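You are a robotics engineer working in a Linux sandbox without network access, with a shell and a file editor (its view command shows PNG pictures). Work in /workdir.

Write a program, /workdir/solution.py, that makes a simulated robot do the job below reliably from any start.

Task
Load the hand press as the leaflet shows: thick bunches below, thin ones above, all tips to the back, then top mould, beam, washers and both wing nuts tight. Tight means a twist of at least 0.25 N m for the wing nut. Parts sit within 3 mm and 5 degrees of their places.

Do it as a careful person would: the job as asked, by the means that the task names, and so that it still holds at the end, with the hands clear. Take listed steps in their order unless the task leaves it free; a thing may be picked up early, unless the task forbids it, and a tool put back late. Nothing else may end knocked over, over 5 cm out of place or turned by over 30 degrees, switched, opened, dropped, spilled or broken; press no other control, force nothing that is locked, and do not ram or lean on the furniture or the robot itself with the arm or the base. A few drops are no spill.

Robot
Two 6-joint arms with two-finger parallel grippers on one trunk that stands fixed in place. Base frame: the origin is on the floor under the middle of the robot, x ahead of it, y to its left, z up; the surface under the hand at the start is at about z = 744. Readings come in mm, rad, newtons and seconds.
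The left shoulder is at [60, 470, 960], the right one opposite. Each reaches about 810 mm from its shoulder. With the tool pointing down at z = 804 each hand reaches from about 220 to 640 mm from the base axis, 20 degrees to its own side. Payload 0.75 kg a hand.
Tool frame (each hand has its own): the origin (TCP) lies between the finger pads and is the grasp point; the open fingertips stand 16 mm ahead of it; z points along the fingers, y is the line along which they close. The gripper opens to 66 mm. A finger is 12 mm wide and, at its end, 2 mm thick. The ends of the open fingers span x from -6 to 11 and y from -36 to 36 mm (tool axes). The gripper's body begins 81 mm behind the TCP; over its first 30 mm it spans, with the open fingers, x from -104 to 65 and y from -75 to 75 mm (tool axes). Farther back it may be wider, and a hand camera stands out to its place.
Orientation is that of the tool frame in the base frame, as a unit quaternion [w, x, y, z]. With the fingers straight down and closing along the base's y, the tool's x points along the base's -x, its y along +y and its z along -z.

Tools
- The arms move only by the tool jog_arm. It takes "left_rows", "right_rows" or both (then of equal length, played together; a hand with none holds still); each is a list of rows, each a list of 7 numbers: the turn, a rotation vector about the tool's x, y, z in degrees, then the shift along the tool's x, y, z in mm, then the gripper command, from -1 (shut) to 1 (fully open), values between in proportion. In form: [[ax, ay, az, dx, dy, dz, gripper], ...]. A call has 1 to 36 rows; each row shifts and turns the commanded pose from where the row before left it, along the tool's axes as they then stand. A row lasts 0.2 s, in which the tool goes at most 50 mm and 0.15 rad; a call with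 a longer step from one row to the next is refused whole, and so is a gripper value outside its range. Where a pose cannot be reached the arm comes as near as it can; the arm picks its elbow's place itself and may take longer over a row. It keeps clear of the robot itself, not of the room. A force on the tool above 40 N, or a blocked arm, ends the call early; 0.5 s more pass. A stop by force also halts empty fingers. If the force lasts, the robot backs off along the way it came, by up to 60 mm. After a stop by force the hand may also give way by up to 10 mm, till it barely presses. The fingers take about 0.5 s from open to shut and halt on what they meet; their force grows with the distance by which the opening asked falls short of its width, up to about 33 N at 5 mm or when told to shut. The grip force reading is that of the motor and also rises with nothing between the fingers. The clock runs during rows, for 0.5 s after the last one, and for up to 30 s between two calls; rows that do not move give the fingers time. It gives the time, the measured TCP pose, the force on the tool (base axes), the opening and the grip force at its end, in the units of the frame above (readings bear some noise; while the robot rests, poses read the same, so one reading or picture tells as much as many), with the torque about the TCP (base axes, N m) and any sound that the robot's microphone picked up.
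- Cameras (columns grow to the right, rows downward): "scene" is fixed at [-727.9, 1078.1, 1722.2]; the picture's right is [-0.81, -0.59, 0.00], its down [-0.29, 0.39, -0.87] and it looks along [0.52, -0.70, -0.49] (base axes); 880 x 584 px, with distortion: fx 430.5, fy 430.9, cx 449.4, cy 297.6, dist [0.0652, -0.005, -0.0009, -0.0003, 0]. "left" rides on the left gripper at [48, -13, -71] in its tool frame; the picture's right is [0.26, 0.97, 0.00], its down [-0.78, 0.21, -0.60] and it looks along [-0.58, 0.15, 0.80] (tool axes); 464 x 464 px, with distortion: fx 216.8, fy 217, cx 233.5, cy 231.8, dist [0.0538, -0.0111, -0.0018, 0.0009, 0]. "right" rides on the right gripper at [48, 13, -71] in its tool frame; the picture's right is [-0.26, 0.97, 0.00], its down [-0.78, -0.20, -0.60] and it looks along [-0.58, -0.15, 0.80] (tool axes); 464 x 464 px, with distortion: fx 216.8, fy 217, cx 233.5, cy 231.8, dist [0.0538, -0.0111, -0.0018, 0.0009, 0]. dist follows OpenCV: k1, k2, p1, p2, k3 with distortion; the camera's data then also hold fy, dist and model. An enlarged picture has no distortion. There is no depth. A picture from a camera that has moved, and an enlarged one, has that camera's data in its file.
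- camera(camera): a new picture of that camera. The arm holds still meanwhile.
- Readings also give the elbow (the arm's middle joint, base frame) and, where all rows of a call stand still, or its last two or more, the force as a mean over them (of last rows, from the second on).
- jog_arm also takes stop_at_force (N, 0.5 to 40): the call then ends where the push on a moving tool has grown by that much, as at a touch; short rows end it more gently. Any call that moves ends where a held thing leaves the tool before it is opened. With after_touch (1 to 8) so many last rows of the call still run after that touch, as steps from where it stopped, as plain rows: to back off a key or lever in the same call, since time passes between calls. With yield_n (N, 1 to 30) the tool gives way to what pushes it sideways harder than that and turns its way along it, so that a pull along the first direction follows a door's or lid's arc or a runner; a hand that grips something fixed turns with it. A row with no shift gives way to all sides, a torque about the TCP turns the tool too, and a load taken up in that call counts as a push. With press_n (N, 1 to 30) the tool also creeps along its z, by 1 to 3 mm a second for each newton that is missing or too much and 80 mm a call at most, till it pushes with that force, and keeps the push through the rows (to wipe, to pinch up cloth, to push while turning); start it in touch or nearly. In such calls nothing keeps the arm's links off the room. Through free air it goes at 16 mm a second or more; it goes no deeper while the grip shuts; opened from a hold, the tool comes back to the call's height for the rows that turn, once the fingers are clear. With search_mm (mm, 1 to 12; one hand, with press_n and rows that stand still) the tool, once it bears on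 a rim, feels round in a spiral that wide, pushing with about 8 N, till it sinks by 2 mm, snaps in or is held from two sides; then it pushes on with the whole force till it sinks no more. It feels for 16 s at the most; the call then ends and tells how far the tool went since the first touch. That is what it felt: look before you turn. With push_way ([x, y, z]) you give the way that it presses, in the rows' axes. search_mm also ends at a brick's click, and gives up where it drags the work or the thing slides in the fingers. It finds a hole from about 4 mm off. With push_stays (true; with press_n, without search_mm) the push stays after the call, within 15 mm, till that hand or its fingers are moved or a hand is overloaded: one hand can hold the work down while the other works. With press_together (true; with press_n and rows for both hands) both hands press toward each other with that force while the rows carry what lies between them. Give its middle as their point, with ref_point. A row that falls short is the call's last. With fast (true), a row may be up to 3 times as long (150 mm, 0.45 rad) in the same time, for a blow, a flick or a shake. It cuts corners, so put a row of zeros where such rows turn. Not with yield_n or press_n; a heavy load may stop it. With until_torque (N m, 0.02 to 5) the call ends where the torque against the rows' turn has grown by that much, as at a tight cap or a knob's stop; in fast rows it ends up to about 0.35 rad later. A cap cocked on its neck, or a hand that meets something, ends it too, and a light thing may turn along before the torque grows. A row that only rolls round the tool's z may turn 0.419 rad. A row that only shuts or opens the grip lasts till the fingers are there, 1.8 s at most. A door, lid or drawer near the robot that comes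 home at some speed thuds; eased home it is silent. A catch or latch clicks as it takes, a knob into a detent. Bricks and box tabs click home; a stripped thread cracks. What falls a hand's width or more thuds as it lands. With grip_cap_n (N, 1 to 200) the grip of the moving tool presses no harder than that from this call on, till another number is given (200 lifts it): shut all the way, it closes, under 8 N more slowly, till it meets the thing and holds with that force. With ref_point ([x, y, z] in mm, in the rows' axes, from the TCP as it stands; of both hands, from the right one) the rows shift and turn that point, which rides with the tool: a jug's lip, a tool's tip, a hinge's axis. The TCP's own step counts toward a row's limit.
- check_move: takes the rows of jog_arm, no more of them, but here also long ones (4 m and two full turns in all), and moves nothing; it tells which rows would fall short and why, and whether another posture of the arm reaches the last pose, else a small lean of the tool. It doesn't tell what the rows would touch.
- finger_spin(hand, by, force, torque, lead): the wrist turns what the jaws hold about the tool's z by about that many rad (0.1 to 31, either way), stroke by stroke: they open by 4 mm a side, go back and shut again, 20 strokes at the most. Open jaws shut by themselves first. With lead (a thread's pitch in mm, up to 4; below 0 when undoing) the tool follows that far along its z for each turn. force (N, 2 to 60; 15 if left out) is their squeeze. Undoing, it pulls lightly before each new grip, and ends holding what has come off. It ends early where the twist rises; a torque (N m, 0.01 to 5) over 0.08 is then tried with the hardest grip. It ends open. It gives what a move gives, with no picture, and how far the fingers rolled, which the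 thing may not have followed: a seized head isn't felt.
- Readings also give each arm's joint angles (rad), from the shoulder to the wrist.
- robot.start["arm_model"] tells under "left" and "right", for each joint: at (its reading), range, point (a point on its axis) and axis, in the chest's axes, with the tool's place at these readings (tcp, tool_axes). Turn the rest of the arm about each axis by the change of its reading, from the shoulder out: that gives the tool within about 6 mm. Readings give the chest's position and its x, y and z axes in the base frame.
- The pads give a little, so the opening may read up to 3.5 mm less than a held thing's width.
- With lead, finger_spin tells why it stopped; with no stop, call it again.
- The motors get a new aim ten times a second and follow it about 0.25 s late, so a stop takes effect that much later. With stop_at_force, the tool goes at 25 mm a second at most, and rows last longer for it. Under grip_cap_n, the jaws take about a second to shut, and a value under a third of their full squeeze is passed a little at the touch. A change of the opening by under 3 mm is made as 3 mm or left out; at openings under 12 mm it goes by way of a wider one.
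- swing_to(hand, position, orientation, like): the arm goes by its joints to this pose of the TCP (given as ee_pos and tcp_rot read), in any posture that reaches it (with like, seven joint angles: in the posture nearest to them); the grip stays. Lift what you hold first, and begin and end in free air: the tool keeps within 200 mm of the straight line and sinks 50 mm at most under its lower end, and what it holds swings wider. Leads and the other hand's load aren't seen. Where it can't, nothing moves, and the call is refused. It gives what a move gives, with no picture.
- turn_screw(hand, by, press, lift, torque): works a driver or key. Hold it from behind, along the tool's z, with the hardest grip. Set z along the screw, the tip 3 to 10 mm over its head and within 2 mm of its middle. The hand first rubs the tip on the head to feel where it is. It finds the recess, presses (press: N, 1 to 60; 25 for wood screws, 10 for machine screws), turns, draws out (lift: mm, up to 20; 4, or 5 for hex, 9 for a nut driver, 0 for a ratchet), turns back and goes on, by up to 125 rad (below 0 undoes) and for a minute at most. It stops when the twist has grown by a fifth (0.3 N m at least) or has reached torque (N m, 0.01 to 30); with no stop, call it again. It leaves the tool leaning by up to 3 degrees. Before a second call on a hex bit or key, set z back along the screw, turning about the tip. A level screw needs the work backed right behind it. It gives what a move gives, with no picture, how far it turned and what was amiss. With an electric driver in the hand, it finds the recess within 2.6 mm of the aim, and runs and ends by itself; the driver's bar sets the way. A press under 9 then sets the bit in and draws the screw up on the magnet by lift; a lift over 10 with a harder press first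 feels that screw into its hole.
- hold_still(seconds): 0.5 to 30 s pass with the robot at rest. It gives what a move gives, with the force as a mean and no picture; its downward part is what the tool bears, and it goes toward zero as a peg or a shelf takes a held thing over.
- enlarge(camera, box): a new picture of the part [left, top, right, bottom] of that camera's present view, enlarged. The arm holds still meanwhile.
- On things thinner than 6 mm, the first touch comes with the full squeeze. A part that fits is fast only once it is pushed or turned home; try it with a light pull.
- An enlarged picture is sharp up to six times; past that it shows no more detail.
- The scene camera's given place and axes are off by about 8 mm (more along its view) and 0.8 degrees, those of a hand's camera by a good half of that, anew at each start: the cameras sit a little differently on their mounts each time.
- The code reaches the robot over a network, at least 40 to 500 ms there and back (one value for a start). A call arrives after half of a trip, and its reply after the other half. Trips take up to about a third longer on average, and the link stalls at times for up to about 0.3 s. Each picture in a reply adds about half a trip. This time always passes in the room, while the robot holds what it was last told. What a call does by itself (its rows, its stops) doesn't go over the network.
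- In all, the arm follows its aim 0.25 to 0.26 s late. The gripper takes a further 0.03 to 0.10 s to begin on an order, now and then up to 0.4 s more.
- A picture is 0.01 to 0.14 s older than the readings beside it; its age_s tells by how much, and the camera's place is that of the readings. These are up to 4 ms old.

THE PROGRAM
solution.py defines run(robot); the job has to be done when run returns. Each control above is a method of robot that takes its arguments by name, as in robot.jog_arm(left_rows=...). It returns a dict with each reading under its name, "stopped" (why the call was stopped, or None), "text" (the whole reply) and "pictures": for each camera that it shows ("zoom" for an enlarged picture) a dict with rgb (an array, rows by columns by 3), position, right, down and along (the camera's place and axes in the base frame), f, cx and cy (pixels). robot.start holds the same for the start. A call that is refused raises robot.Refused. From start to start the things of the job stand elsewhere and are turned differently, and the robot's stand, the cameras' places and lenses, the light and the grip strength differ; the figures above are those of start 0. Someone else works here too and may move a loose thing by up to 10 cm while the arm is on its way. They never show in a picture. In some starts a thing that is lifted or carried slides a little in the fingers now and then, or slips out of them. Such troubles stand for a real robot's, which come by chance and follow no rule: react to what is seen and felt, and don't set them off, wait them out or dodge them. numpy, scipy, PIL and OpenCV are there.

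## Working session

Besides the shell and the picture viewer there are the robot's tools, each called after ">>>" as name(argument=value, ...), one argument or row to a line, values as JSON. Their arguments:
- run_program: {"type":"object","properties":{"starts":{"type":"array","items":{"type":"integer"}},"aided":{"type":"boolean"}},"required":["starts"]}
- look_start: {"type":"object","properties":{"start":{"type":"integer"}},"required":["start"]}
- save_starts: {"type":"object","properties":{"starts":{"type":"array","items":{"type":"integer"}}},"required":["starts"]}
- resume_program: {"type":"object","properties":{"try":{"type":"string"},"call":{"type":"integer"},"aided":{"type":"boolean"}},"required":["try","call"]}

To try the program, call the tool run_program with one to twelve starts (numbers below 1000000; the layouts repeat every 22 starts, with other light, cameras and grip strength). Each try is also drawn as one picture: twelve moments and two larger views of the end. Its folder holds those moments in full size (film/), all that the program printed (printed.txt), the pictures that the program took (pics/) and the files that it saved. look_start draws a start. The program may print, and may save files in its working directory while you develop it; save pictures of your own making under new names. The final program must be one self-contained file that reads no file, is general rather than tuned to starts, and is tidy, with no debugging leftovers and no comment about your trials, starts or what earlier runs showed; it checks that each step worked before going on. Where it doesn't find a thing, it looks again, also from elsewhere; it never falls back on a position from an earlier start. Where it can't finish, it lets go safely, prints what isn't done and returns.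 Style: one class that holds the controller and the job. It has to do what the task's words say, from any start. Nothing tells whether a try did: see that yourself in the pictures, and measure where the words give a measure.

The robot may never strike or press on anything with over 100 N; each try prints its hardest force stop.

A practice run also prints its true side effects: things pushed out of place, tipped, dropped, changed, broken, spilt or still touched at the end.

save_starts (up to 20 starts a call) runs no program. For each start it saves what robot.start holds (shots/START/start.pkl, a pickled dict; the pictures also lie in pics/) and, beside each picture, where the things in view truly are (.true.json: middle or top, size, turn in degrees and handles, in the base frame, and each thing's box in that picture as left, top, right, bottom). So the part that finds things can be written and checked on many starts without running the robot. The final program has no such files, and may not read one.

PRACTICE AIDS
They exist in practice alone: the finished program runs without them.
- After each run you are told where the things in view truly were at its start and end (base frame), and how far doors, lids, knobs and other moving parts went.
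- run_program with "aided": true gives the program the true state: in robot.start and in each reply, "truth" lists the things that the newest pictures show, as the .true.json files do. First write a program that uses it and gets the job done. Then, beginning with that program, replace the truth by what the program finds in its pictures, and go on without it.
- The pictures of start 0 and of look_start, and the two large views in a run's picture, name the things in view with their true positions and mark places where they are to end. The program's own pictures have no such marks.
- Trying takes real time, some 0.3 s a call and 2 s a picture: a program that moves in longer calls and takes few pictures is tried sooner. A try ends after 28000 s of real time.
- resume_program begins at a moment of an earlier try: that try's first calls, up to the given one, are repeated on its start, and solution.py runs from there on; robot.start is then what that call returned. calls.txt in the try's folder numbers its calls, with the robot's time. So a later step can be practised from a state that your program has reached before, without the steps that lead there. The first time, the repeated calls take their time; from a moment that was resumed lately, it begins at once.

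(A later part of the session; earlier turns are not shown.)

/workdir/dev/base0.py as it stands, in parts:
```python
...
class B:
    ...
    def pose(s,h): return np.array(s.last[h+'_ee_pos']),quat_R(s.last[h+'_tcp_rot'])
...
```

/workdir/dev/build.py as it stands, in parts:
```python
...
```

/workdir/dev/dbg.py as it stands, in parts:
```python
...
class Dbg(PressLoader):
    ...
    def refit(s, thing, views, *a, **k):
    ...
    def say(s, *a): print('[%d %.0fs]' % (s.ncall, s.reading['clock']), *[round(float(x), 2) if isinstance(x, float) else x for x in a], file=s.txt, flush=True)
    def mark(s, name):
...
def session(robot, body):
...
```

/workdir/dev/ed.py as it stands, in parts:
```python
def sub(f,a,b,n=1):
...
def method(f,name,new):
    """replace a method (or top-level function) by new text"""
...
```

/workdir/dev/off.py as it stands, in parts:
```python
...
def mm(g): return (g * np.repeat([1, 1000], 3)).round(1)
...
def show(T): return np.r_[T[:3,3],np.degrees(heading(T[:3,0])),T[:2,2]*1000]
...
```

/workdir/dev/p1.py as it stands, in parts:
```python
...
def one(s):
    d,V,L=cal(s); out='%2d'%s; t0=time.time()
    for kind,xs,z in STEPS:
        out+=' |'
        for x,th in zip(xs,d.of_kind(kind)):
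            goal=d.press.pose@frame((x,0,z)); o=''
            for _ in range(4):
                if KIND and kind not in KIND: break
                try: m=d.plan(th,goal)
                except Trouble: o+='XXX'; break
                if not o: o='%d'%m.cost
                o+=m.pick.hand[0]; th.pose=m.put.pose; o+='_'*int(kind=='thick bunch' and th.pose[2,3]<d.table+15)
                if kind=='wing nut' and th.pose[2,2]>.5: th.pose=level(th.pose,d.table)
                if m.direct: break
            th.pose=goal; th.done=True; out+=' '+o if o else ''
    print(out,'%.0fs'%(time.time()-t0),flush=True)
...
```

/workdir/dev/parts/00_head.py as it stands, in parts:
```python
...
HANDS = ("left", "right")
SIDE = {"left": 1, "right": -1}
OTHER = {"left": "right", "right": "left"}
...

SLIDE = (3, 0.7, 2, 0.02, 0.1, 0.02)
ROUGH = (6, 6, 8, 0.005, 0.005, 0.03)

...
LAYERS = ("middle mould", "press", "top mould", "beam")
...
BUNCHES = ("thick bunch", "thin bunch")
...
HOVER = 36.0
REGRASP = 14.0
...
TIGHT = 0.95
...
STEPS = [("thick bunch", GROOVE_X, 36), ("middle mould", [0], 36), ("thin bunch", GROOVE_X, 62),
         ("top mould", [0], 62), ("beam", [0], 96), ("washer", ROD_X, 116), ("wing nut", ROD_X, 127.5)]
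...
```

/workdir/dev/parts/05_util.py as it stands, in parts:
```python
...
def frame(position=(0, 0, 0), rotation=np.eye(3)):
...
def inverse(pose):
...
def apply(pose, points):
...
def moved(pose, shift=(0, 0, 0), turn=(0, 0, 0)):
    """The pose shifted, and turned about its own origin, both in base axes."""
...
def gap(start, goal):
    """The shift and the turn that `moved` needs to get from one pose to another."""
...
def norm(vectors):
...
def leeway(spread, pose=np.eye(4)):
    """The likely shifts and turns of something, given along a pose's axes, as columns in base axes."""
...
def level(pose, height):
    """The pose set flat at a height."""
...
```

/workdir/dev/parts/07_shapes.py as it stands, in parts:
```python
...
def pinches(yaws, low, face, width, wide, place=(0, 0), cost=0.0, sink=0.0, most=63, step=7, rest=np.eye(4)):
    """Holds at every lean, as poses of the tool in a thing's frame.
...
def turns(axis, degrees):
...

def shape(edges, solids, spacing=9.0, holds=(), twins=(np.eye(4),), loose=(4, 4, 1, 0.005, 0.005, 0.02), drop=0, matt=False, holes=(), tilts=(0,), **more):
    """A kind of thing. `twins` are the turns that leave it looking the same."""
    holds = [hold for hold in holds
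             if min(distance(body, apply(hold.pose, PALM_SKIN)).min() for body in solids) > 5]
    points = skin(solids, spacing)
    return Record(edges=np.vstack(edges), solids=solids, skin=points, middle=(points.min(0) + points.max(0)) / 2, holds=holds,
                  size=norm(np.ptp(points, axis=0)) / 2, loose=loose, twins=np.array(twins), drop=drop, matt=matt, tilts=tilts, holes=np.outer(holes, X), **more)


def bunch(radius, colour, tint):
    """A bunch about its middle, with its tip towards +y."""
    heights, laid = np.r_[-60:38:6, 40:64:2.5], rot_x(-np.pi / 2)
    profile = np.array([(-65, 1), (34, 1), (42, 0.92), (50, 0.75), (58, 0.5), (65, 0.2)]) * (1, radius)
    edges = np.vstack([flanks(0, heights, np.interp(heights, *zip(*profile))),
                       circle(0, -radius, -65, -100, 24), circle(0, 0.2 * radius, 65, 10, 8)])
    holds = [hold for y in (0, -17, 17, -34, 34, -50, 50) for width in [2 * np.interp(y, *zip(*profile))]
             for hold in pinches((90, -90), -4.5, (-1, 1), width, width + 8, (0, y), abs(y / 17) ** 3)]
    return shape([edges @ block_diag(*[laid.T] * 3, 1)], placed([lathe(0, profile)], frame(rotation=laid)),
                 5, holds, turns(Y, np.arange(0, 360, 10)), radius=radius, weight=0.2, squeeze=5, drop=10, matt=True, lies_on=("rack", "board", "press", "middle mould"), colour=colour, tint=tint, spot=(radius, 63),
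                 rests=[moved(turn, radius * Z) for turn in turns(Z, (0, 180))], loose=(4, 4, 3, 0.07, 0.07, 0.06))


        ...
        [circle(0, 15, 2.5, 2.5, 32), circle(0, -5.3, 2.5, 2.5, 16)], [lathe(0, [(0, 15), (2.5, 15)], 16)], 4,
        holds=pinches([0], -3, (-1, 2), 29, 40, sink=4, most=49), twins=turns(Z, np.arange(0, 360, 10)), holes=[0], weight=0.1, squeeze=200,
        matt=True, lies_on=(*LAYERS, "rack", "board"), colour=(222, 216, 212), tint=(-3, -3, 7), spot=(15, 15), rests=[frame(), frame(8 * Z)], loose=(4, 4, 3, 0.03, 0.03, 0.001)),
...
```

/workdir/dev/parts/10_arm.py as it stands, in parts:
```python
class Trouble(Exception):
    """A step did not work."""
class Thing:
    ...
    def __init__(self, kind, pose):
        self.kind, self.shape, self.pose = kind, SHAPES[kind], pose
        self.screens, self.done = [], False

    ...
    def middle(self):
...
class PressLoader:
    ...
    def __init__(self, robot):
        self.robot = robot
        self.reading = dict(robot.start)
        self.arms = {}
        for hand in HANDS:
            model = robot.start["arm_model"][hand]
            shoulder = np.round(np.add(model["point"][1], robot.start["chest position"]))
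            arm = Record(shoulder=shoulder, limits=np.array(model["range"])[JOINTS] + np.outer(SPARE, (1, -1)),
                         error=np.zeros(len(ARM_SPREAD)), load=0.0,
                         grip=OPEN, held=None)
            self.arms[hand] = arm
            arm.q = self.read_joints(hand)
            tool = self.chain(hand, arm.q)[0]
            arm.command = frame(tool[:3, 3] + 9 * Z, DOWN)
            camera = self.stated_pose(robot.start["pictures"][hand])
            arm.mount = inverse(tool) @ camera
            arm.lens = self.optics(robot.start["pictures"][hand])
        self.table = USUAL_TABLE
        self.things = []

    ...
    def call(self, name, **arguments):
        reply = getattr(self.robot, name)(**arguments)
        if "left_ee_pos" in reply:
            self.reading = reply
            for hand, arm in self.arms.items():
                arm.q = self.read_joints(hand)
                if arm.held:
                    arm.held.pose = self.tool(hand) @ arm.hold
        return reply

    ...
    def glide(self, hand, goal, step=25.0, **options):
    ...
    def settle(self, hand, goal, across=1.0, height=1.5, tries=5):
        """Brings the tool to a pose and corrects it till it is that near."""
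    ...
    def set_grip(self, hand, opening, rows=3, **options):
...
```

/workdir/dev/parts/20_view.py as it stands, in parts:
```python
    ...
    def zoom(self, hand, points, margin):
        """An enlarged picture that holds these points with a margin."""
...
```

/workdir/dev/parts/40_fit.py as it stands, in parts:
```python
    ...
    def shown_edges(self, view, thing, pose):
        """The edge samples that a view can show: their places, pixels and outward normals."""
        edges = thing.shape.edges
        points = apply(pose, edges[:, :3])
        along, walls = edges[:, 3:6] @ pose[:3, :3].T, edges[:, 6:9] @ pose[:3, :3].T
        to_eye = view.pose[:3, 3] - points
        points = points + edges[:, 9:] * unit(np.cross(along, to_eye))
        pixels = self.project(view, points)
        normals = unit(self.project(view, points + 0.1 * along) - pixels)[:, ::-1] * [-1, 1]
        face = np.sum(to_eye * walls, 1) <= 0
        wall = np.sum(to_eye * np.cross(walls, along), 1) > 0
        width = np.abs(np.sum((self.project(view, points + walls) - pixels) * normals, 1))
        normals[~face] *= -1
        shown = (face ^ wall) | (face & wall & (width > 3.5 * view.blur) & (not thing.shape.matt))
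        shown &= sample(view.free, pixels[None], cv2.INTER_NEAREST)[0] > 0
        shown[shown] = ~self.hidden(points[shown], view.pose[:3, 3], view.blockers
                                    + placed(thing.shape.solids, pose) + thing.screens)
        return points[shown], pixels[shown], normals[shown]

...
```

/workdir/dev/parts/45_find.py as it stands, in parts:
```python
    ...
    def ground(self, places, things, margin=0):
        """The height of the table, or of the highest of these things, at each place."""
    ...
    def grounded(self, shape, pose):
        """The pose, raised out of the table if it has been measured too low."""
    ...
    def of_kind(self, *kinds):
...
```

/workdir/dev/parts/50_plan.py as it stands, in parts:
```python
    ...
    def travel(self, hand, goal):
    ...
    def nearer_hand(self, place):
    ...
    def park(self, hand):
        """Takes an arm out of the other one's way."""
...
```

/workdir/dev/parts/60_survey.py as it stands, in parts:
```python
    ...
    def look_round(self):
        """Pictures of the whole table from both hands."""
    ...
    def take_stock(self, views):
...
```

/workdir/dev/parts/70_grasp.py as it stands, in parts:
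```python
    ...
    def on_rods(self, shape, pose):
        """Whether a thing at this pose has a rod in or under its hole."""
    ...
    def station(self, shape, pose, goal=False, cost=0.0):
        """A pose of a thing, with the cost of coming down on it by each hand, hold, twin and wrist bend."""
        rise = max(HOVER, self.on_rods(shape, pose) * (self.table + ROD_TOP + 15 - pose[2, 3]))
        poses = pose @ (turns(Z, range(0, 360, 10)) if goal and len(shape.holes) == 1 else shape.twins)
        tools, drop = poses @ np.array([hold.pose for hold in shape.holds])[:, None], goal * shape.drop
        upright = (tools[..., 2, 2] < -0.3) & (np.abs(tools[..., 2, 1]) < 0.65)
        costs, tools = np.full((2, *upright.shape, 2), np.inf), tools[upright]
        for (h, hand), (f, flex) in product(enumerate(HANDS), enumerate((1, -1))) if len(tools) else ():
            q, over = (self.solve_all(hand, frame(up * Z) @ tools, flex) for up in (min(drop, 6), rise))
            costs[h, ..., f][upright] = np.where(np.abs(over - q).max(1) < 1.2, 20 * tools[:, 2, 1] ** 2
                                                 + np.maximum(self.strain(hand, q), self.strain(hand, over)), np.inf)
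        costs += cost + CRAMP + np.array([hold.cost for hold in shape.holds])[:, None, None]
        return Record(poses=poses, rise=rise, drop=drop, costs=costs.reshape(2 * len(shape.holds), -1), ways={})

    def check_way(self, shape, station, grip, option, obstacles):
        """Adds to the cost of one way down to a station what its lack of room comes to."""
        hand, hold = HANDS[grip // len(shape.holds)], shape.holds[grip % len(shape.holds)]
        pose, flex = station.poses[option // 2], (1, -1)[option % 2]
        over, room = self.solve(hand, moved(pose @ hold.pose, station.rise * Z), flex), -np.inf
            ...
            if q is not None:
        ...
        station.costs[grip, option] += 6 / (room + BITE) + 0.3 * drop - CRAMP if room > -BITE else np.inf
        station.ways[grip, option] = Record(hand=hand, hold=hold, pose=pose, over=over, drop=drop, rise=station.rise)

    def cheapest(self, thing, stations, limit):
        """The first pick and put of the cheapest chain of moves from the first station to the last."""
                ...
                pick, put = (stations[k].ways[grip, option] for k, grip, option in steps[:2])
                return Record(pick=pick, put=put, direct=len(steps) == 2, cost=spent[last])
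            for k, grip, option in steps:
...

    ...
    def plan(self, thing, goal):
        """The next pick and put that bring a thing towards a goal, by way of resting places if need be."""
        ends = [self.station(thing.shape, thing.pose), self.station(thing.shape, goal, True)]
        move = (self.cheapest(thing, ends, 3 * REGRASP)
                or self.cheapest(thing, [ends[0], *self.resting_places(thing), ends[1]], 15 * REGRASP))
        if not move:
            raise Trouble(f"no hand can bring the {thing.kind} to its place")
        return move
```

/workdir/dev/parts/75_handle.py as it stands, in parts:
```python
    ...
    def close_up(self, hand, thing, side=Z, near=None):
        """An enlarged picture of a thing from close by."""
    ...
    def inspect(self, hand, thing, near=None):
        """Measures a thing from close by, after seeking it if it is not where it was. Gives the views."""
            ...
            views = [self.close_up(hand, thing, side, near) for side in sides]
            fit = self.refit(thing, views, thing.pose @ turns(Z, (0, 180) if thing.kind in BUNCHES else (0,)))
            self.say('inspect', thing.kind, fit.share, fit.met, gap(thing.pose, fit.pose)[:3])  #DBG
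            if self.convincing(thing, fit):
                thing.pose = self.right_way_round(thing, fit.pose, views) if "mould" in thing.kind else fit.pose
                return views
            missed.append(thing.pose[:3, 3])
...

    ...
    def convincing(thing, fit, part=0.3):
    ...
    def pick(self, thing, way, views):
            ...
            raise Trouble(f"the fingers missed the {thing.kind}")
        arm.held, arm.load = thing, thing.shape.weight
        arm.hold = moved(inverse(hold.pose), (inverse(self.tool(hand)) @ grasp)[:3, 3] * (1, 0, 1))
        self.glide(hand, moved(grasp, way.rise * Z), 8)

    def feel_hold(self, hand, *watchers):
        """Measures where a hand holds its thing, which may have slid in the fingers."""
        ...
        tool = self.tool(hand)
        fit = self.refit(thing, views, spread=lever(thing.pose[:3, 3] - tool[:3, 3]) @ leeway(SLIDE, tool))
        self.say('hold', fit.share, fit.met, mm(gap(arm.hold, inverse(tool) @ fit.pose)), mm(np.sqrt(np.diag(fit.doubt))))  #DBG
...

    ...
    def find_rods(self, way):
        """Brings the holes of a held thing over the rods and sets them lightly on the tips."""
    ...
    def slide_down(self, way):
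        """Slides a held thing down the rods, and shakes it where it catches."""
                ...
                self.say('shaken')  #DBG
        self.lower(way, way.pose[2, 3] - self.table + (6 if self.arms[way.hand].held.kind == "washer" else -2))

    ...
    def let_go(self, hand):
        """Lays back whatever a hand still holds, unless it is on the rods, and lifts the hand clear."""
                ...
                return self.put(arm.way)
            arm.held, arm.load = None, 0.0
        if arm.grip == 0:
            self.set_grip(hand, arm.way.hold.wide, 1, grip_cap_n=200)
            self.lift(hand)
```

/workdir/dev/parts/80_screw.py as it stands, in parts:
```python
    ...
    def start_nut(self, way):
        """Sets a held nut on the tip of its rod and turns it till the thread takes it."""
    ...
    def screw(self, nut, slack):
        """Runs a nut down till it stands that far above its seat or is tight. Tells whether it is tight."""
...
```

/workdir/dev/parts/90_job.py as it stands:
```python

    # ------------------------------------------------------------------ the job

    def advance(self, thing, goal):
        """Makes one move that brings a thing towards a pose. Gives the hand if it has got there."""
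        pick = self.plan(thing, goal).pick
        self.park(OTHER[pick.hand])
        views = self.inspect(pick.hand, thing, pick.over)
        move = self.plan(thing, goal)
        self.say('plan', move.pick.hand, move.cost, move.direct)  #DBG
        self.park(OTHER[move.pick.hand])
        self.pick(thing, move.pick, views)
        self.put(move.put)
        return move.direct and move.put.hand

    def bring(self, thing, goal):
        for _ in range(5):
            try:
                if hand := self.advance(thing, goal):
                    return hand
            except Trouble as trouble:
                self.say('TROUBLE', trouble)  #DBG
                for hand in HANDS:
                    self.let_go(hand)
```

```bash
cd /workdir/dev && cat > /tmp/e.py <<'E'
from ed import *
sub('70','return Record(poses=poses, rise=rise, drop=drop,','return Record(poses=poses, goal=goal, rise=rise, drop=drop,')
sub('70','over=over, drop=drop, rise=station.rise)','over=over, drop=drop, rise=station.rise, goal=station.goal)')
sub('70','direct=len(steps) == 2, ','')
sub('p1.py','m.direct','m.put.goal')
sub('10','self.screens, self.done = [], False','self.screens, self.matt, self.done = [], self.shape.matt, False')
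sub('40','thing.shape.matt','thing.matt',2)
sub('10','''        reply = getattr(self.robot, name)(**arguments)
''','''        try:
            reply = getattr(self.robot, name)(**arguments)
        except self.robot.Refused as refusal:
            raise Trouble(f"the robot refused: {refusal}") from refusal
''')
sub('07','''abs(y / 17) ** 3)]
''','''abs(y / 17) ** 3)]
    holds += pinches((90, -90), -1.5, (-1, 1), 2 * radius, 2 * radius + 8, cost=60, sink=2)
''')
sub('75','''(6 if self.arms[way.hand].held.kind == "washer" else -2))''','''(6 if self.arms[way.hand].held.kind == "washer" else way.drop or -2))''')
method('75','put','''
    def lay(self, way):
        """Sets a held thing down. A bunch is drawn back into its groove, so that its blunt end does not catch."""
        arm = self.arms[way.hand]
        tool, beyond = moved(way.pose @ inverse(arm.hold), (way.drop + 0.5) * Z), way.goal * way.pose[:3, 1]
        self.settle(way.hand, moved(tool, 3 * beyond + 8 * Z), 1.5, 4)
        self.settle(way.hand, moved(tool, 3 * beyond), 1.5, 1, 3)
        if way.goal:
            self.settle(way.hand, moved(tool, 0.5 * beyond), 0.8, 1, 3)

    def put(self, way):
        hand, arm, thing = way.hand, self.arms[way.hand], self.arms[way.hand].held
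        self.travel(hand, way.over)
        if way.goal:
            self.feel_hold(hand)
        if not self.on_rods(thing.shape, way.pose):
            self.lay(way)
        elif thing.kind == "wing nut":
            self.start_nut(way)
        else:
            self.find_rods(way)
            self.slide_down(way)
        self.say('at put', way.drop, mm(gap(way.pose, arm.held.pose)), np.degrees(np.arcsin(self.tool(hand)[2, :2])))  #DBG
        thing.pose, arm.held, arm.load = way.pose, None, 0.0
        self.set_grip(hand, way.hold.wide, 1, grip_cap_n=200)
        self.glide(hand, moved(self.tool(hand), (HOVER - way.drop) * Z), 12)
''')
sub('75','''            arm.held, arm.load = None, 0.0
        if arm.grip == 0''','''            arm.held, arm.load = None, 0.0
            if not caught:
                below = self.ground(thing.middle[None], [other for other in self.things if other is not thing])
                thing.pose = moved(thing.pose, (below - apply(thing.pose, thing.shape.skin)[:, 2].min()) * Z)
        if arm.grip == 0''')
sub('75','''        arm.held, arm.load = thing, thing.shape.weight
''','''        arm.held, arm.load, thing.matt = thing, thing.shape.weight, thing.kind in BUNCHES
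''')
sub('75','''leeway(SLIDE, tool))''','''leeway(thing.shape.slide, tool))''')
sub('00','SLIDE = (3, 0.7, 2, 0.02, 0.1, 0.02)\n','')
sub('07','tilts=(0,), **more):','tilts=(0,), slide=(3, 0.7, 2, 0.02, 0.1, 0.02), **more):')
sub('07','tilts=tilts,','tilts=tilts, slide=slide,')
sub('07','holes=[0], weight=0.1,','slide=(2, 0.5, 2, 0.02, 0.3, 0.02), holes=[0], weight=0.1,')
sub('75','''            fit = self.refit(thing, views, thing.pose @ turns(Z, (0, 180) if thing.kind in BUNCHES else (0,)))
''','''            poses = [thing.pose, *(level(thing.pose, thing.pose[2, 3]) @ turns(Z, (0, 180) if thing.kind in BUNCHES else (0,)))]
            fit = self.refit(thing, views, poses)
''')
sub('75','''if "mould" in thing.kind else fit.pose
''','''if "mould" in thing.kind else self.grounded(thing.shape, fit.pose)
''')
open('parts/90_job.py','w').write('''
    # ------------------------------------------------------------------ the job

    def advance(self, thing, goal):
        """Makes one move that brings a thing towards a pose, and gives the way in which it was put."""
        move = self.plan(thing, goal)
        hand, near = (move.pick.hand, move.pick.over) if move else (self.nearer_hand(thing.middle), None)
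        self.park(OTHER[hand])
        views = self.inspect(hand, thing, near)
        if not (move := self.plan(thing, goal)):
            raise Trouble(f"no hand can bring the {thing.kind} to its place")
        self.say('plan', move.pick.hand, move.cost, move.put.goal, move.pick.hold.pose[:3, 3], show(thing.pose))  #DBG
        self.park(OTHER[move.pick.hand])
        self.pick(thing, move.pick, views)
        self.put(move.put)
        return move.put

    def check_seat(self, hand, thing):
        """Makes sure from two sides that a thing which has been let go sits where it was meant to."""
        shape, meant = thing.shape, thing.pose
        side = (-SIDE[hand], -0.3, 1.3) if thing.kind in BUNCHES else (-0.3 * SIDE[hand], -1, 0.8)
        views = [self.zoom(hand, apply(meant, shape.skin), 14), self.close_up(hand, thing, self.press.pose[:3, :3] @ side)]
        fit = self.refit(thing, views, spread=leeway((1, 1, 3, 0.02, 0.02, 0.005) if thing.kind in LAYERS else shape.loose, meant))
        miss = norm(apply(fit.pose, shape.skin) - apply(meant, shape.skin)).max()
        self.say('SEAT', thing.kind, fit.share, fit.met, miss, mm(gap(np.eye(4), inverse(level(self.press.pose, 0)) @ moved(level(self.press.pose, 0), *np.split(gap(meant, fit.pose), 2)))))  #DBG
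        if not self.convincing(thing, fit) or miss > 3.5:
            thing.pose = fit.pose
            raise Trouble(f"the {thing.kind} is not in its place")
        if thing.kind not in BUNCHES:
            thing.pose = level(fit.pose, meant[2, 3])

    def load(self, kind, goal):
        """Brings a thing of this kind to a place in the press."""
        thing, troubles = max((thing for thing in self.of_kind(kind) if not thing.done), key=lambda thing: thing.middle[2]), []
        for _ in range(12):
            try:
                if (way := self.advance(thing, goal)).goal:
                    if kind == "wing nut":
                        self.screw(thing, 0.6)
                    else:
                        self.check_seat(way.hand, thing)
                    thing.done = True
                    return
            except Trouble as trouble:
                self.say('TROUBLE', trouble)  #DBG
                troubles.append(trouble)
                if len(troubles) > PATIENCE:
                    raise
                for hand in HANDS:
                    self.let_go(hand)
        raise Trouble(f"the {kind} does not get to its place")

    def tighten(self):
        """Tightens the nuts in turn, till both hold."""
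        nuts = self.of_kind("wing nut")
        for nut in (*nuts, nuts[0]):
            if not self.screw(nut, -1.5):
                raise Trouble("a wing nut does not get tight")
''')
sub('70','''        move = (self.cheapest(thing, ends, 3 * REGRASP)''','''        return (self.cheapest(thing, ends, 3 * REGRASP)''')
sub('70','''        if not move:
            raise Trouble(f"no hand can bring the {thing.kind} to its place")
        return move
''','')
sub('00','USUAL_TABLE','PATIENCE = 3\nUSUAL_TABLE')
E
./py /tmp/e.py; cat > t14.py <<'E'
LAST=int('@LAST@'.replace('@LAST@','99'))
def body(d):
    if not d.things: d.take_stock(d.look_round()); d.mark('surveyed')
    n=0
    for kind,xs,z in STEPS:
        for i,x in enumerate(xs):
            n+=1
            if n>LAST: return
            if sum(t.done for t in d.of_kind(kind))>i: continue
            d.load(kind,d.press.pose@frame((x,0,z))); d.mark(str(n))
    d.tighten(); d.say('ALL TIGHT')
    for h in HANDS: d.park(h)
    print('done')
def run(robot): session(robot,body)
E
sed -i "1s/.*/LAST=14/" t14.py; python3 build.py t14.py; grep -n "def drive" -A22 parts/10_arm.py | grep -n "call("
```

```text
10:145-            reply = self.call("jog_arm", **rows, **options)
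```

```bash
cd /workdir/dev && cat > /tmp/e.py <<'E'
from ed import *
sub('10','''        try:
            reply = getattr(self.robot, name)(**arguments)
        except self.robot.Refused as refusal:
            raise Trouble(f"the robot refused: {refusal}") from refusal
''','''        reply = getattr(self.robot, name)(**arguments)
''')
E
./py /tmp/e.py; sed -i "1s/.*/LAST=13/" t14.py; python3 build.py t14.py
```

```text
(no output)
```

>>> run_program(
  starts=[0,3,14,17],
  aided=true,
)

```text
start 0: the program ran to its end; ended at 512 s after 217 calls; force stops 0; side effects: none; picture: runs/032_start0/film.png
truly, at the start (base frame, mm): middle mould middle [436.0, 110.0, 757.0], turned -85.0 degrees; top mould middle [639.0, 539.0, 761.0], turned 154.0 degrees; press beam middle [425.0, 524.0, 754.0], turned -84.0 degrees; thick bunch middle [613.0, -118.0, 762.0], turned 4.0 degrees; thick bunch middle [616.0, -154.0, 762.0], turned 4.0 degrees; thick bunch middle [517.0, -421.0, 754.0], turned -53.0 degrees; thick bunch middle [631.0, -416.0, 754.0], turned -88.0 degrees; thick bunch middle [708.0, -216.0, 759.0], turned -28.0 degrees; thick bunch middle [734.0, -312.0, 758.0], turned 2.0 degrees; thin bunch middle [643.0, -55.0, 752.0], turned 3.0 degrees; thin bunch middle [436.0, -166.0, 760.0], turned 4.0 degrees; thin bunch middle [332.0, -258.0, 752.0], turned -92.0 degrees; thin bunch middle [441.0, -238.0, 760.0], turned -176.0 degrees; thin bunch middle [390.0, -428.0, 752.0], turned -83.0 degrees; thin bunch middle [445.0, -310.0, 760.0], turned 4.0 degrees; press washer middle [358.0, 411.0, 761.0], turned -86.0 degrees
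truly, at the end (base frame, mm): middle mould middle [435.0, 111.0, 757.0], turned -86.0 degrees; top mould middle [639.0, 539.0, 761.0], turned 154.0 degrees; press beam middle [425.0, 524.0, 754.0], turned -84.0 degrees; thick bunch middle [605.0, 179.0, 779.0], turned 4.0 degrees; thick bunch middle [601.0, 214.0, 780.0], turned 4.0 degrees; thick bunch middle [517.0, -421.0, 754.0], turned -53.0 degrees; thick bunch middle [631.0, -416.0, 754.0], turned -88.0 degrees; thick bunch middle [708.0, -217.0, 759.0], turned -28.0 degrees; thick bunch middle [608.0, 145.0, 781.0], turned 4.0 degrees; thin bunch middle [643.0, -55.0, 752.0], turned 3.0 degrees; thin bunch middle [436.0, -166.0, 760.0], turned 4.0 degrees; thin bunch middle [332.0, -258.0, 752.0], turned -92.0 degrees; thin bunch middle [441.0, -238.0, 760.0], turned -176.0 degrees; thin bunch middle [390.0, -428.0, 752.0], turned -83.0 degrees; thin bunch middle [445.0, -310.0, 760.0], turned 4.0 degrees; press washer middle [358.0, 411.0, 761.0], turned -86.0 degrees
hand): the held thing left the tool; the commanded pose is now the measured one

start 3: the program ran to its end; ended at 1353 s after 591 calls; force stops 3, the hardest at 40 N; side effects: none; picture: runs/032_start3/film.png
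truly, at the start (base frame, mm): middle mould middle [388.0, 60.0, 759.0], turned -102.0 degrees; top mould middle [631.0, 360.0, 763.0], turned 82.0 degrees; press beam middle [510.0, 431.0, 756.0], turned -106.0 degrees; thick bunch middle [579.0, -242.0, 764.0], turned 177.0 degrees; thick bunch middle [500.0, -268.0, 764.0], turned -13.0 degrees; thick bunch middle [528.0, -521.0, 756.0], turned 20.0 degrees; thick bunch middle [484.0, -339.0, 764.0], turned -13.0 degrees; thick bunch middle [311.0, -469.0, 756.0], turned -25.0 degrees; thick bunch middle [469.0, -409.0, 764.0], turned 167.0 degrees; thin bunch middle [337.0, -184.0, 762.0], turned 172.0 degrees; thin bunch middle [229.0, -179.0, 754.0], turned 87.0 degrees; thin bunch middle [327.0, -255.0, 762.0], turned -8.0 degrees; thin bunch middle [535.0, -187.0, 754.0], turned -12.0 degrees; thin bunch middle [317.0, -326.0, 762.0], turned -8.0 degrees; thin bunch middle [192.0, -338.0, 754.0], turned -97.0 degrees; press washer middle [411.0, 346.0, 763.0], turned -103.0 degrees
truly, at the end (base frame, mm): middle mould middle [570.0, 4.0, 795.0], turned -102.0 degrees; top mould middle [631.0, 360.0, 763.0], turned 82.0 degrees; press beam middle [510.0, 431.0, 756.0], turned -106.0 degrees; thin bunch middle [337.0, -184.0, 762.0], turned 172.0 degrees; thin bunch middle [229.0, -179.0, 754.0], turned 87.0 degrees; thin bunch middle [327.0, -255.0, 762.0], turned -8.0 degrees; thin bunch middle [535.0, -187.0, 754.0], turned -12.0 degrees; thin bunch middle [317.0, -326.0, 762.0], turned -8.0 degrees; thin bunch middle [192.0, -338.0, 754.0], turned -97.0 degrees; press washer middle [411.0, 346.0, 763.0], turned -103.0 degrees; press washer middle [399.0, 293.0, 763.0], turned -103.0 degrees;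 wing nut middle [475.0, 598.0, 758.0], turned 84.0 degrees; wing nut middle [411.0, 595.0, 758.0], turned -99.0 degrees; thick bunch board middle [488.0, -322.0, 753.0], turned -102.0 degrees; wing nut board middle [420.0, 385.0, 756.0], turned -103.0 degrees; thin bunch board middle [325.0, -273.0, 752.0], turned -98.0 degrees
nowhere to be seen")
<run_path>.Trouble: the middle mould is nowhere to be seen

start 14: the program ran to its end; ended at 291 s after 131 calls; force stops 0; side effects: none; picture: runs/032_start14/film.png
truly, at the start (base frame, mm): middle mould middle [336.0, 225.0, 757.0], turned -99.0 degrees; top mould middle [597.0, 547.0, 761.0], turned 73.0 degrees; press beam middle [448.0, 566.0, 754.0], turned -93.0 degrees; thick bunch middle [547.0, -7.0, 764.0], turned 27.0 degrees; thick bunch middle [418.0, -336.0, 754.0], turned 88.0 degrees; thick bunch middle [505.0, -129.0, 762.0], turned 174.0 degrees; thick bunch middle [474.0, -310.0, 756.0], turned 73.0 degrees; thick bunch middle [320.0, 11.0, 754.0], turned 178.0 degrees; thick bunch middle [635.0, -313.0, 754.0], turned -87.0 degrees; thin bunch middle [301.0, -54.0, 760.0], turned 180.0 degrees; thin bunch middle [301.0, -90.0, 760.0], turned 0.0 degrees; thin bunch middle [301.0, -126.0, 760.0], turned 0.0 degrees; thin bunch middle [301.0, -162.0, 760.0], turned 180.0 degrees; thin bunch middle [301.0, -198.0, 760.0], turned 0.0 degrees; thin bunch middle [290.0, -249.0, 761.0], turned -158.0 degrees; press washer middle [354.0, 508.0, 762.0], turned -96.0 degrees
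truly, at the end (base frame, mm): middle mould middle [336.0, 225.0, 757.0], turned -99.0 degrees; top mould middle [597.0, 547.0, 761.0], turned 73.0 degrees; press beam middle [448.0, 566.0, 754.0], turned -93.0 degrees; thick bunch middle [560.0, 272.0, 780.0], turned -6.0 degrees; thick bunch middle [418.0, -336.0, 754.0], turned 88.0 degrees; thick bunch middle [558.0, 236.0, 782.0], turned -7.0 degrees; thick bunch middle [320.0, 11.0, 754.0], turned 178.0 degrees; thick bunch middle [635.0, -313.0, 754.0], turned -87.0 degrees; thin bunch middle [301.0, -54.0, 760.0], turned 180.0 degrees; thin bunch middle [301.0, -90.0, 760.0], turned 0.0 degrees; thin bunch middle [301.0, -126.0, 760.0], turned 0.0 degrees; thin bunch middle [301.0, -162.0, 760.0], turned 180.0 degrees; thin bunch middle [301.0, -198.0, 760.0], turned 0.0 degrees; thin bunch middle [290.0, -249.0, 761.0], turned -158.0 degrees; press washer middle [354.0, 508.0, 762.0], turned -96.0 degrees; press washer middle [348.0, 454.0, 762.0], turned -96.0 degrees
le(f"the {thing.kind} has moved")
<run_path>.Trouble: the thick bunch has moved

start 17: the program ran to its end; ended at 733 s after 364 calls; force stops 0; side effects: none; picture: runs/032_start17/film.png
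truly, at the start (base frame, mm): middle mould middle [419.0, 121.0, 745.0], turned -88.0 degrees; top mould middle [748.0, 539.0, 748.0], turned 81.0 degrees; press beam middle [587.0, 499.0, 741.0], turned -97.0 degrees; thick bunch middle [571.0, -122.0, 750.0], turned 0.0 degrees; thick bunch middle [571.0, -158.0, 750.0], turned 0.0 degrees; thick bunch middle [691.0, -54.0, 742.0], turned -101.0 degrees; thick bunch middle [365.0, -396.0, 742.0], turned -147.0 degrees; thick bunch middle [637.0, -435.0, 742.0], turned 49.0 degrees; thick bunch middle [571.0, -302.0, 750.0], turned 180.0 degrees; thin bunch middle [407.0, -118.0, 748.0], turned 177.0 degrees; thin bunch middle [404.0, -154.0, 748.0], turned -3.0 degrees; thin bunch middle [402.0, -190.0, 748.0], turned -3.0 degrees; thin bunch middle [286.0, -308.0, 740.0], turned -90.0 degrees; thin bunch middle [398.0, -262.0, 748.0], turned -3.0 degrees; thin bunch middle [396.0, -298.0, 748.0], turned -3.0 degrees; press washer middle [374.0, 404.0, 749.0], turned -94.0 degrees
truly, at the end (base frame, mm): middle mould middle [419.0, 121.0, 745.0], turned -87.0 degrees; top mould middle [748.0, 539.0, 748.0], turned 81.0 degrees; press beam middle [587.0, 499.0, 741.0], turned -97.0 degrees; thick bunch middle [612.0, 152.0, 767.0], turned -3.0 degrees; thick bunch middle [613.0, 187.0, 767.0], turned -3.0 degrees; thick bunch middle [735.0, -50.0, 742.0], turned -91.0 degrees; thick bunch middle [365.0, -396.0, 742.0], turned -147.0 degrees; thick bunch middle [607.0, 82.0, 767.0], turned -3.0 degrees; thick bunch middle [609.0, 117.0, 767.0], turned -3.0 degrees; thin bunch middle [407.0, -118.0, 748.0], turned 177.0 degrees; thin bunch middle [404.0, -154.0, 748.0], turned -3.0 degrees; thin bunch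 middle [402.0, -190.0, 748.0], turned -3.0 degrees; thin bunch middle [398.0, -262.0, 748.0], turned -3.0 degrees; thin bunch middle [396.0, -298.0, 748.0], turned -3.0 degrees; press washer middle [374.0, 404.0, 749.0], turned -94.0 degrees; press washer middle [370.0, 349.0, 749.0], turned -94.0 degrees
 its place")
<run_path>.Trouble: no hand can bring the thick bunch to its place
```

```bash
cd /workdir/dev; W=120 ./lg 032_start0 "inspect|plan|hover|TROUBLE|SEAT|shut|hold|Trouble:"; echo; W=120 ./lg 032_start14 "inspect|plan|hover|TROUBLE|SEAT|shut|hold|at put"
```

```text
[35] inspect thick bunch 0.87 61 [1.53 0.15 1.43]
[35] plan right 40.46 False [0 -8.95 9.18] [620.2 -147.3 764 -85.4 50.6 12.4]
[37] hover 0.9 60 [-1.03 -0.21 -0.76] [31.77 0.46]
[40] shut 19.8 6.5
[49] inspect thick bunch 0.86 59 [1.55 -0.08 0.49]
[49] plan left 20.31 True [0 -8.22 10.8] [445.3 28.2 776.1 -84.9 45.9 5.3]
[51] hover 0.81 56 [-1.78 -0.21 0.08] [18.45 0.09]
[55] shut 20.1 2.6
[58] hold 0.82 45 [1.2 -0.2 0.5 0.8 -73.9 4.4] [1.1 0.3 1.3 19.1 16 2.6]
[73] SEAT thick bunch 0.89 57 2.42 [0.7 -0.5 -1.3 -12.1 -29.6 -3.6]
[76] inspect thick bunch 0.88 61 [0.12 0.17 2.58]
[76] plan right 39.28 False [0 -8.87 8.06] [616.2 -111.2 764.5 -85.5 55.5 1.6]
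[78] hover 0.9 63 [0.63 -0.3 -0.4] [38.51 -0.37]
[87] shut 20.1 2.9
[97] inspect thick bunch 0.91 63 [-0.4 0.42 0.5]
[97] plan left 19.89 True [0 -8.22 10.8] [443.3 28.7 776.1 -85 36 4.5]
[99] hover 0.83 57 [-1.7 -0.1 0.02] [19.05 0.47]
[104] shut 20.1 3.7
[107] hold 0.67 38 [-2 -0.3 -0.5 1.9 8.2 3.3] [0.8 0.3 1.2 18.9 17.1 2.7]
[118] SEAT thick bunch 0.72 79 6.5 [0.4 4 1.9 48.9 5.8 5.1]
[118] TROUBLE the thick bunch is not in its place
[120] inspect thick bunch 0.8 55 [3.56 0.77 3.22]
[120] plan left 20.32 True [0 -8.79 10.1] [610.4 186.7 785.7 -86.1 103.2 0.4]
[122] hover 0.58 40 [3.01 0.08 0.04] [22.1 -0.19]
[122] TROUBLE the thick bunch has moved
[124] inspect thick bunch 0.7 40 [-0.43 -0.01 1.2]
[124] plan left 19.7 True [0 -8.79 10.1] [610 186.7 787 -86.2 151.8 2.3]
[126] hover 0.74 51 [0.06 -0.25 0.54] [19.72 -0.18]
[131] shut 19.8 5.8
[134] hold 0.68 40 [-5.5 -0.3 0.6 6.5 150.6 -13.6] [0.8 0.3 1.2 18.9 16.9 3.6]
[145] SEAT thick bunch 0.93 70 1.62 [0.7 0.7 -0.9 2.7 -18.4 -1.1]
[149] inspect thick bunch 0.94 66 [1.56 -0.74 0.74]
[149] plan right 42.81 False [0 -8.46 6.75] [739.1 -303.7 759.3 -86.7 141.8 -6.2]
[152] hover 0.98 64 [-0.08 -0.11 -0.5] [41.04 -0.97]
[156] shut 19.8 6.1
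[168] inspect thick bunch 0.88 61 [-0.78 0.9 0.78]
[168] plan left 19.99 True [0 -8.79 10.1] [442.9 29.2 776.4 -85.1 34.8 2.7]
[170] hover 0.94 65 [1.73 0.2 0.82] [25.72 -0.01]
[175] shut 20.1 3.8
[178] hold 0.69 41 [-3.3 -0.3 -2 6 105 -8.9] [0.8 0.3 1.2 18.7 16.6 3]
[191] SEAT thick bunch 0.8 85 4.11 [0.7 1.1 1.4 36.7 -14.4 -3.5]
[191] TROUBLE the thick bunch is not in its place
[193] inspect thick bunch 0.94 44 [-1.1 -0.23 -0.62]
[193] plan left 39.0 True [0 25.05 9.18] [605.5 150.2 781.4 -85.8 -102.4 8.2]
[196] hover 0.59 30 [-1.51 0.18 0.72] [40.84 0.69]
[196] TROUBLE the thick bunch has moved
[198] inspect thick bunch 0.65 45 [-5.34 0.74 7.38]
[198] plan left 19.36 True [0 -8.79 10.1] [600.2 150.9 788.8 -85.6 -179.2 -25.5]
[200] hover 0.68 47 [-0.04 -0.21 0.94] [38.57 -0.6]
[206] shut 0.0 9.0
[206] TROUBLE the fingers missed the thick bunch
[211] inspect thick bunch 0.69 48 [-0.08 0.34 3.04]
[211] plan left 18.74 True [0 -8.79 10.1] [600.1 151.2 794.5 -85.6 -110.4 -13.7]
[213] hover 0.74 51 [-1.6 -0.38 -0.67] [34.11 -0.37]
[216] shut 16.2 3.7
[217] TROUBLE stopped in row 4 (left hand): the held thing left the tool
<run_path>.Trouble: stopped in row 4 (left hand): the held thing left the tool

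[36] inspect thick bunch 0.93 66 [0.92 0.06 0.74]
[36] plan left 28.94 True [0 -0.06 14.02] [553.1 -7.3 764 -62.7 -1.3 -12.4]
[38] hover 0.98 41 [0.26 0.19 -0.31] [-18.44 -29.35]
[41] shut 0.3 0.0
[41] TROUBLE the fingers missed the thick bunch
[45] inspect thick bunch 0.91 64 [1.26 -9.75 -3.93]
[45] plan left 28.52 True [0 -25.95 9.18] [554.5 -17 759.9 -82.7 31.8 48.1]
[48] hover 0.92 48 [2.57 1 -2.69] [30.09 22.54]
[54] shut 20.2 3.9
[57] hold 0.87 48 [0.4 0.1 0.5 -8.3 7.2 12.9] [0.8 0.3 1.2 19.6 17.7 2.1]
[64] at put 8 [0.5 0.2 8.2 2.6 1.1 -1.1] [34.05 -10.11]
[69] SEAT thick bunch 0.84 88 2.82 [-0.4 2.3 0.7 -9.8 -9.3 -1.9]
[72] inspect thick bunch 0.84 59 [0.43 0.01 -0.28]
[72] plan right 38.26 False [0 8.22 10.8] [509.7 -130 761 83.7 -20.5 1.4]
[74] hover 0.89 62 [-0.56 -0.3 0.04] [22.1 0.03]
[77] shut 19.9 6.5
[86] at put 0 [1.7 0.7 2.1 0.3 -0.4 2.1] [21.02 0.02]
[91] inspect thick bunch 0.87 61 [3.52 3.81 1.11]
[91] plan left 18.2 True [0 1.53 13.44] [426.9 2.6 760.1 172 20 178.6]
[93] hover 0.6 25 [-1.17 0.08 -0.77] [-24.34 0.24]
[93] TROUBLE the thick bunch has moved
[95] inspect thick bunch 0.94 64 [-0.08 -3.67 -2.36]
[95] plan left 18.44 True [0 -8.22 10.8] [426.8 -1 757.7 173 -12.4 -29.9]
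[98] hover 0.91 60 [-0.3 0.99 -1.55] [19.52 -0.46]
[101] shut 19.9 3.4
[105] hold 0.86 48 [-2.6 -0.3 -1.1 6 104.7 -21.1] [0.7 0.3 1.2 18.8 14.7 3.9]
[111] at put 6 [-0.2 0 6.4 -0.6 0.4 -2.5] [14.98 -0.01]
[116] SEAT thick bunch 0.72 77 5.14 [0.5 2.1 1.6 47.2 -9.8 3.7]
[116] TROUBLE the thick bunch is not in its place
[118] inspect thick bunch 0.66 42 [-6.17 1.61 6.51]
[118] plan left 19.33 True [0 2.99 12.6] [556.8 237.5 787.6 -96.1 -140.7 16.3]
[120] hover 0.84 37 [-1.43 -1.64 -0.36] [-15.25 -0.07]
[124] shut 18.2 6.5
[125] TROUBLE stopped in row 4 (left hand): the held thing left the tool
[129] inspect thick bunch 0.74 50 [1.23 0.53 2.2]
[129] plan left 18.6 True [0 2.99 12.6] [555.3 236.9 794.9 -96.5 -116.4 8.8]
[131] hover 0.59 26 [-0.1 -1.76 -1.84] [-13.61 0.21]
[131] TROUBLE the thick bunch has moved
```

```bash
cd /workdir/dev && cat ov.py; python3 ov.py 032_start0 "thick bunch" 460 4 107 120 122 134 178 191 193 198
```

```text
"""ov.py run kind size cols n...: overlay of the pose known at the NEXT picture-less moment (refit offline from the logged pose)"""
from off import *
L=load(sys.argv[1]); d=restore(L,list(L['marks'])[0]) if L['marks'] else None; sz=int(sys.argv[3]); ims=[]
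for a in sys.argv[5:]:
    lo,hi=map(int,(a.split('-')*2)[:2])
    for v in L['views']:
        if lo<=v.n<=hi:
            d.prepare(v); T=[Thing(k,p) for k,p in v.things if any(w in k for w in sys.argv[2].split(','))]
            F=[(Thing(k,p),p) for n,k,p in L.get('fits',[]) if v.n in n][-1:]
            im=overlay(d,v,[(t,t.pose) for t in T],sz/len(v.rgb))
            for th,pose in F:
                for u in d.shown_edges(v,th,pose)[1]: cv2.circle(im,tuple(np.round(((u+.5)*sz/len(v.rgb)-.5)*8).astype(int)),6,(255,0,255),-1,cv2.LINE_AA,3)
            cv2.putText(im,str(v.n),(3,14),0,.5,(0,255,255),1); ims.append(im)
mosaic(ims,int(sys.argv[4]))
```

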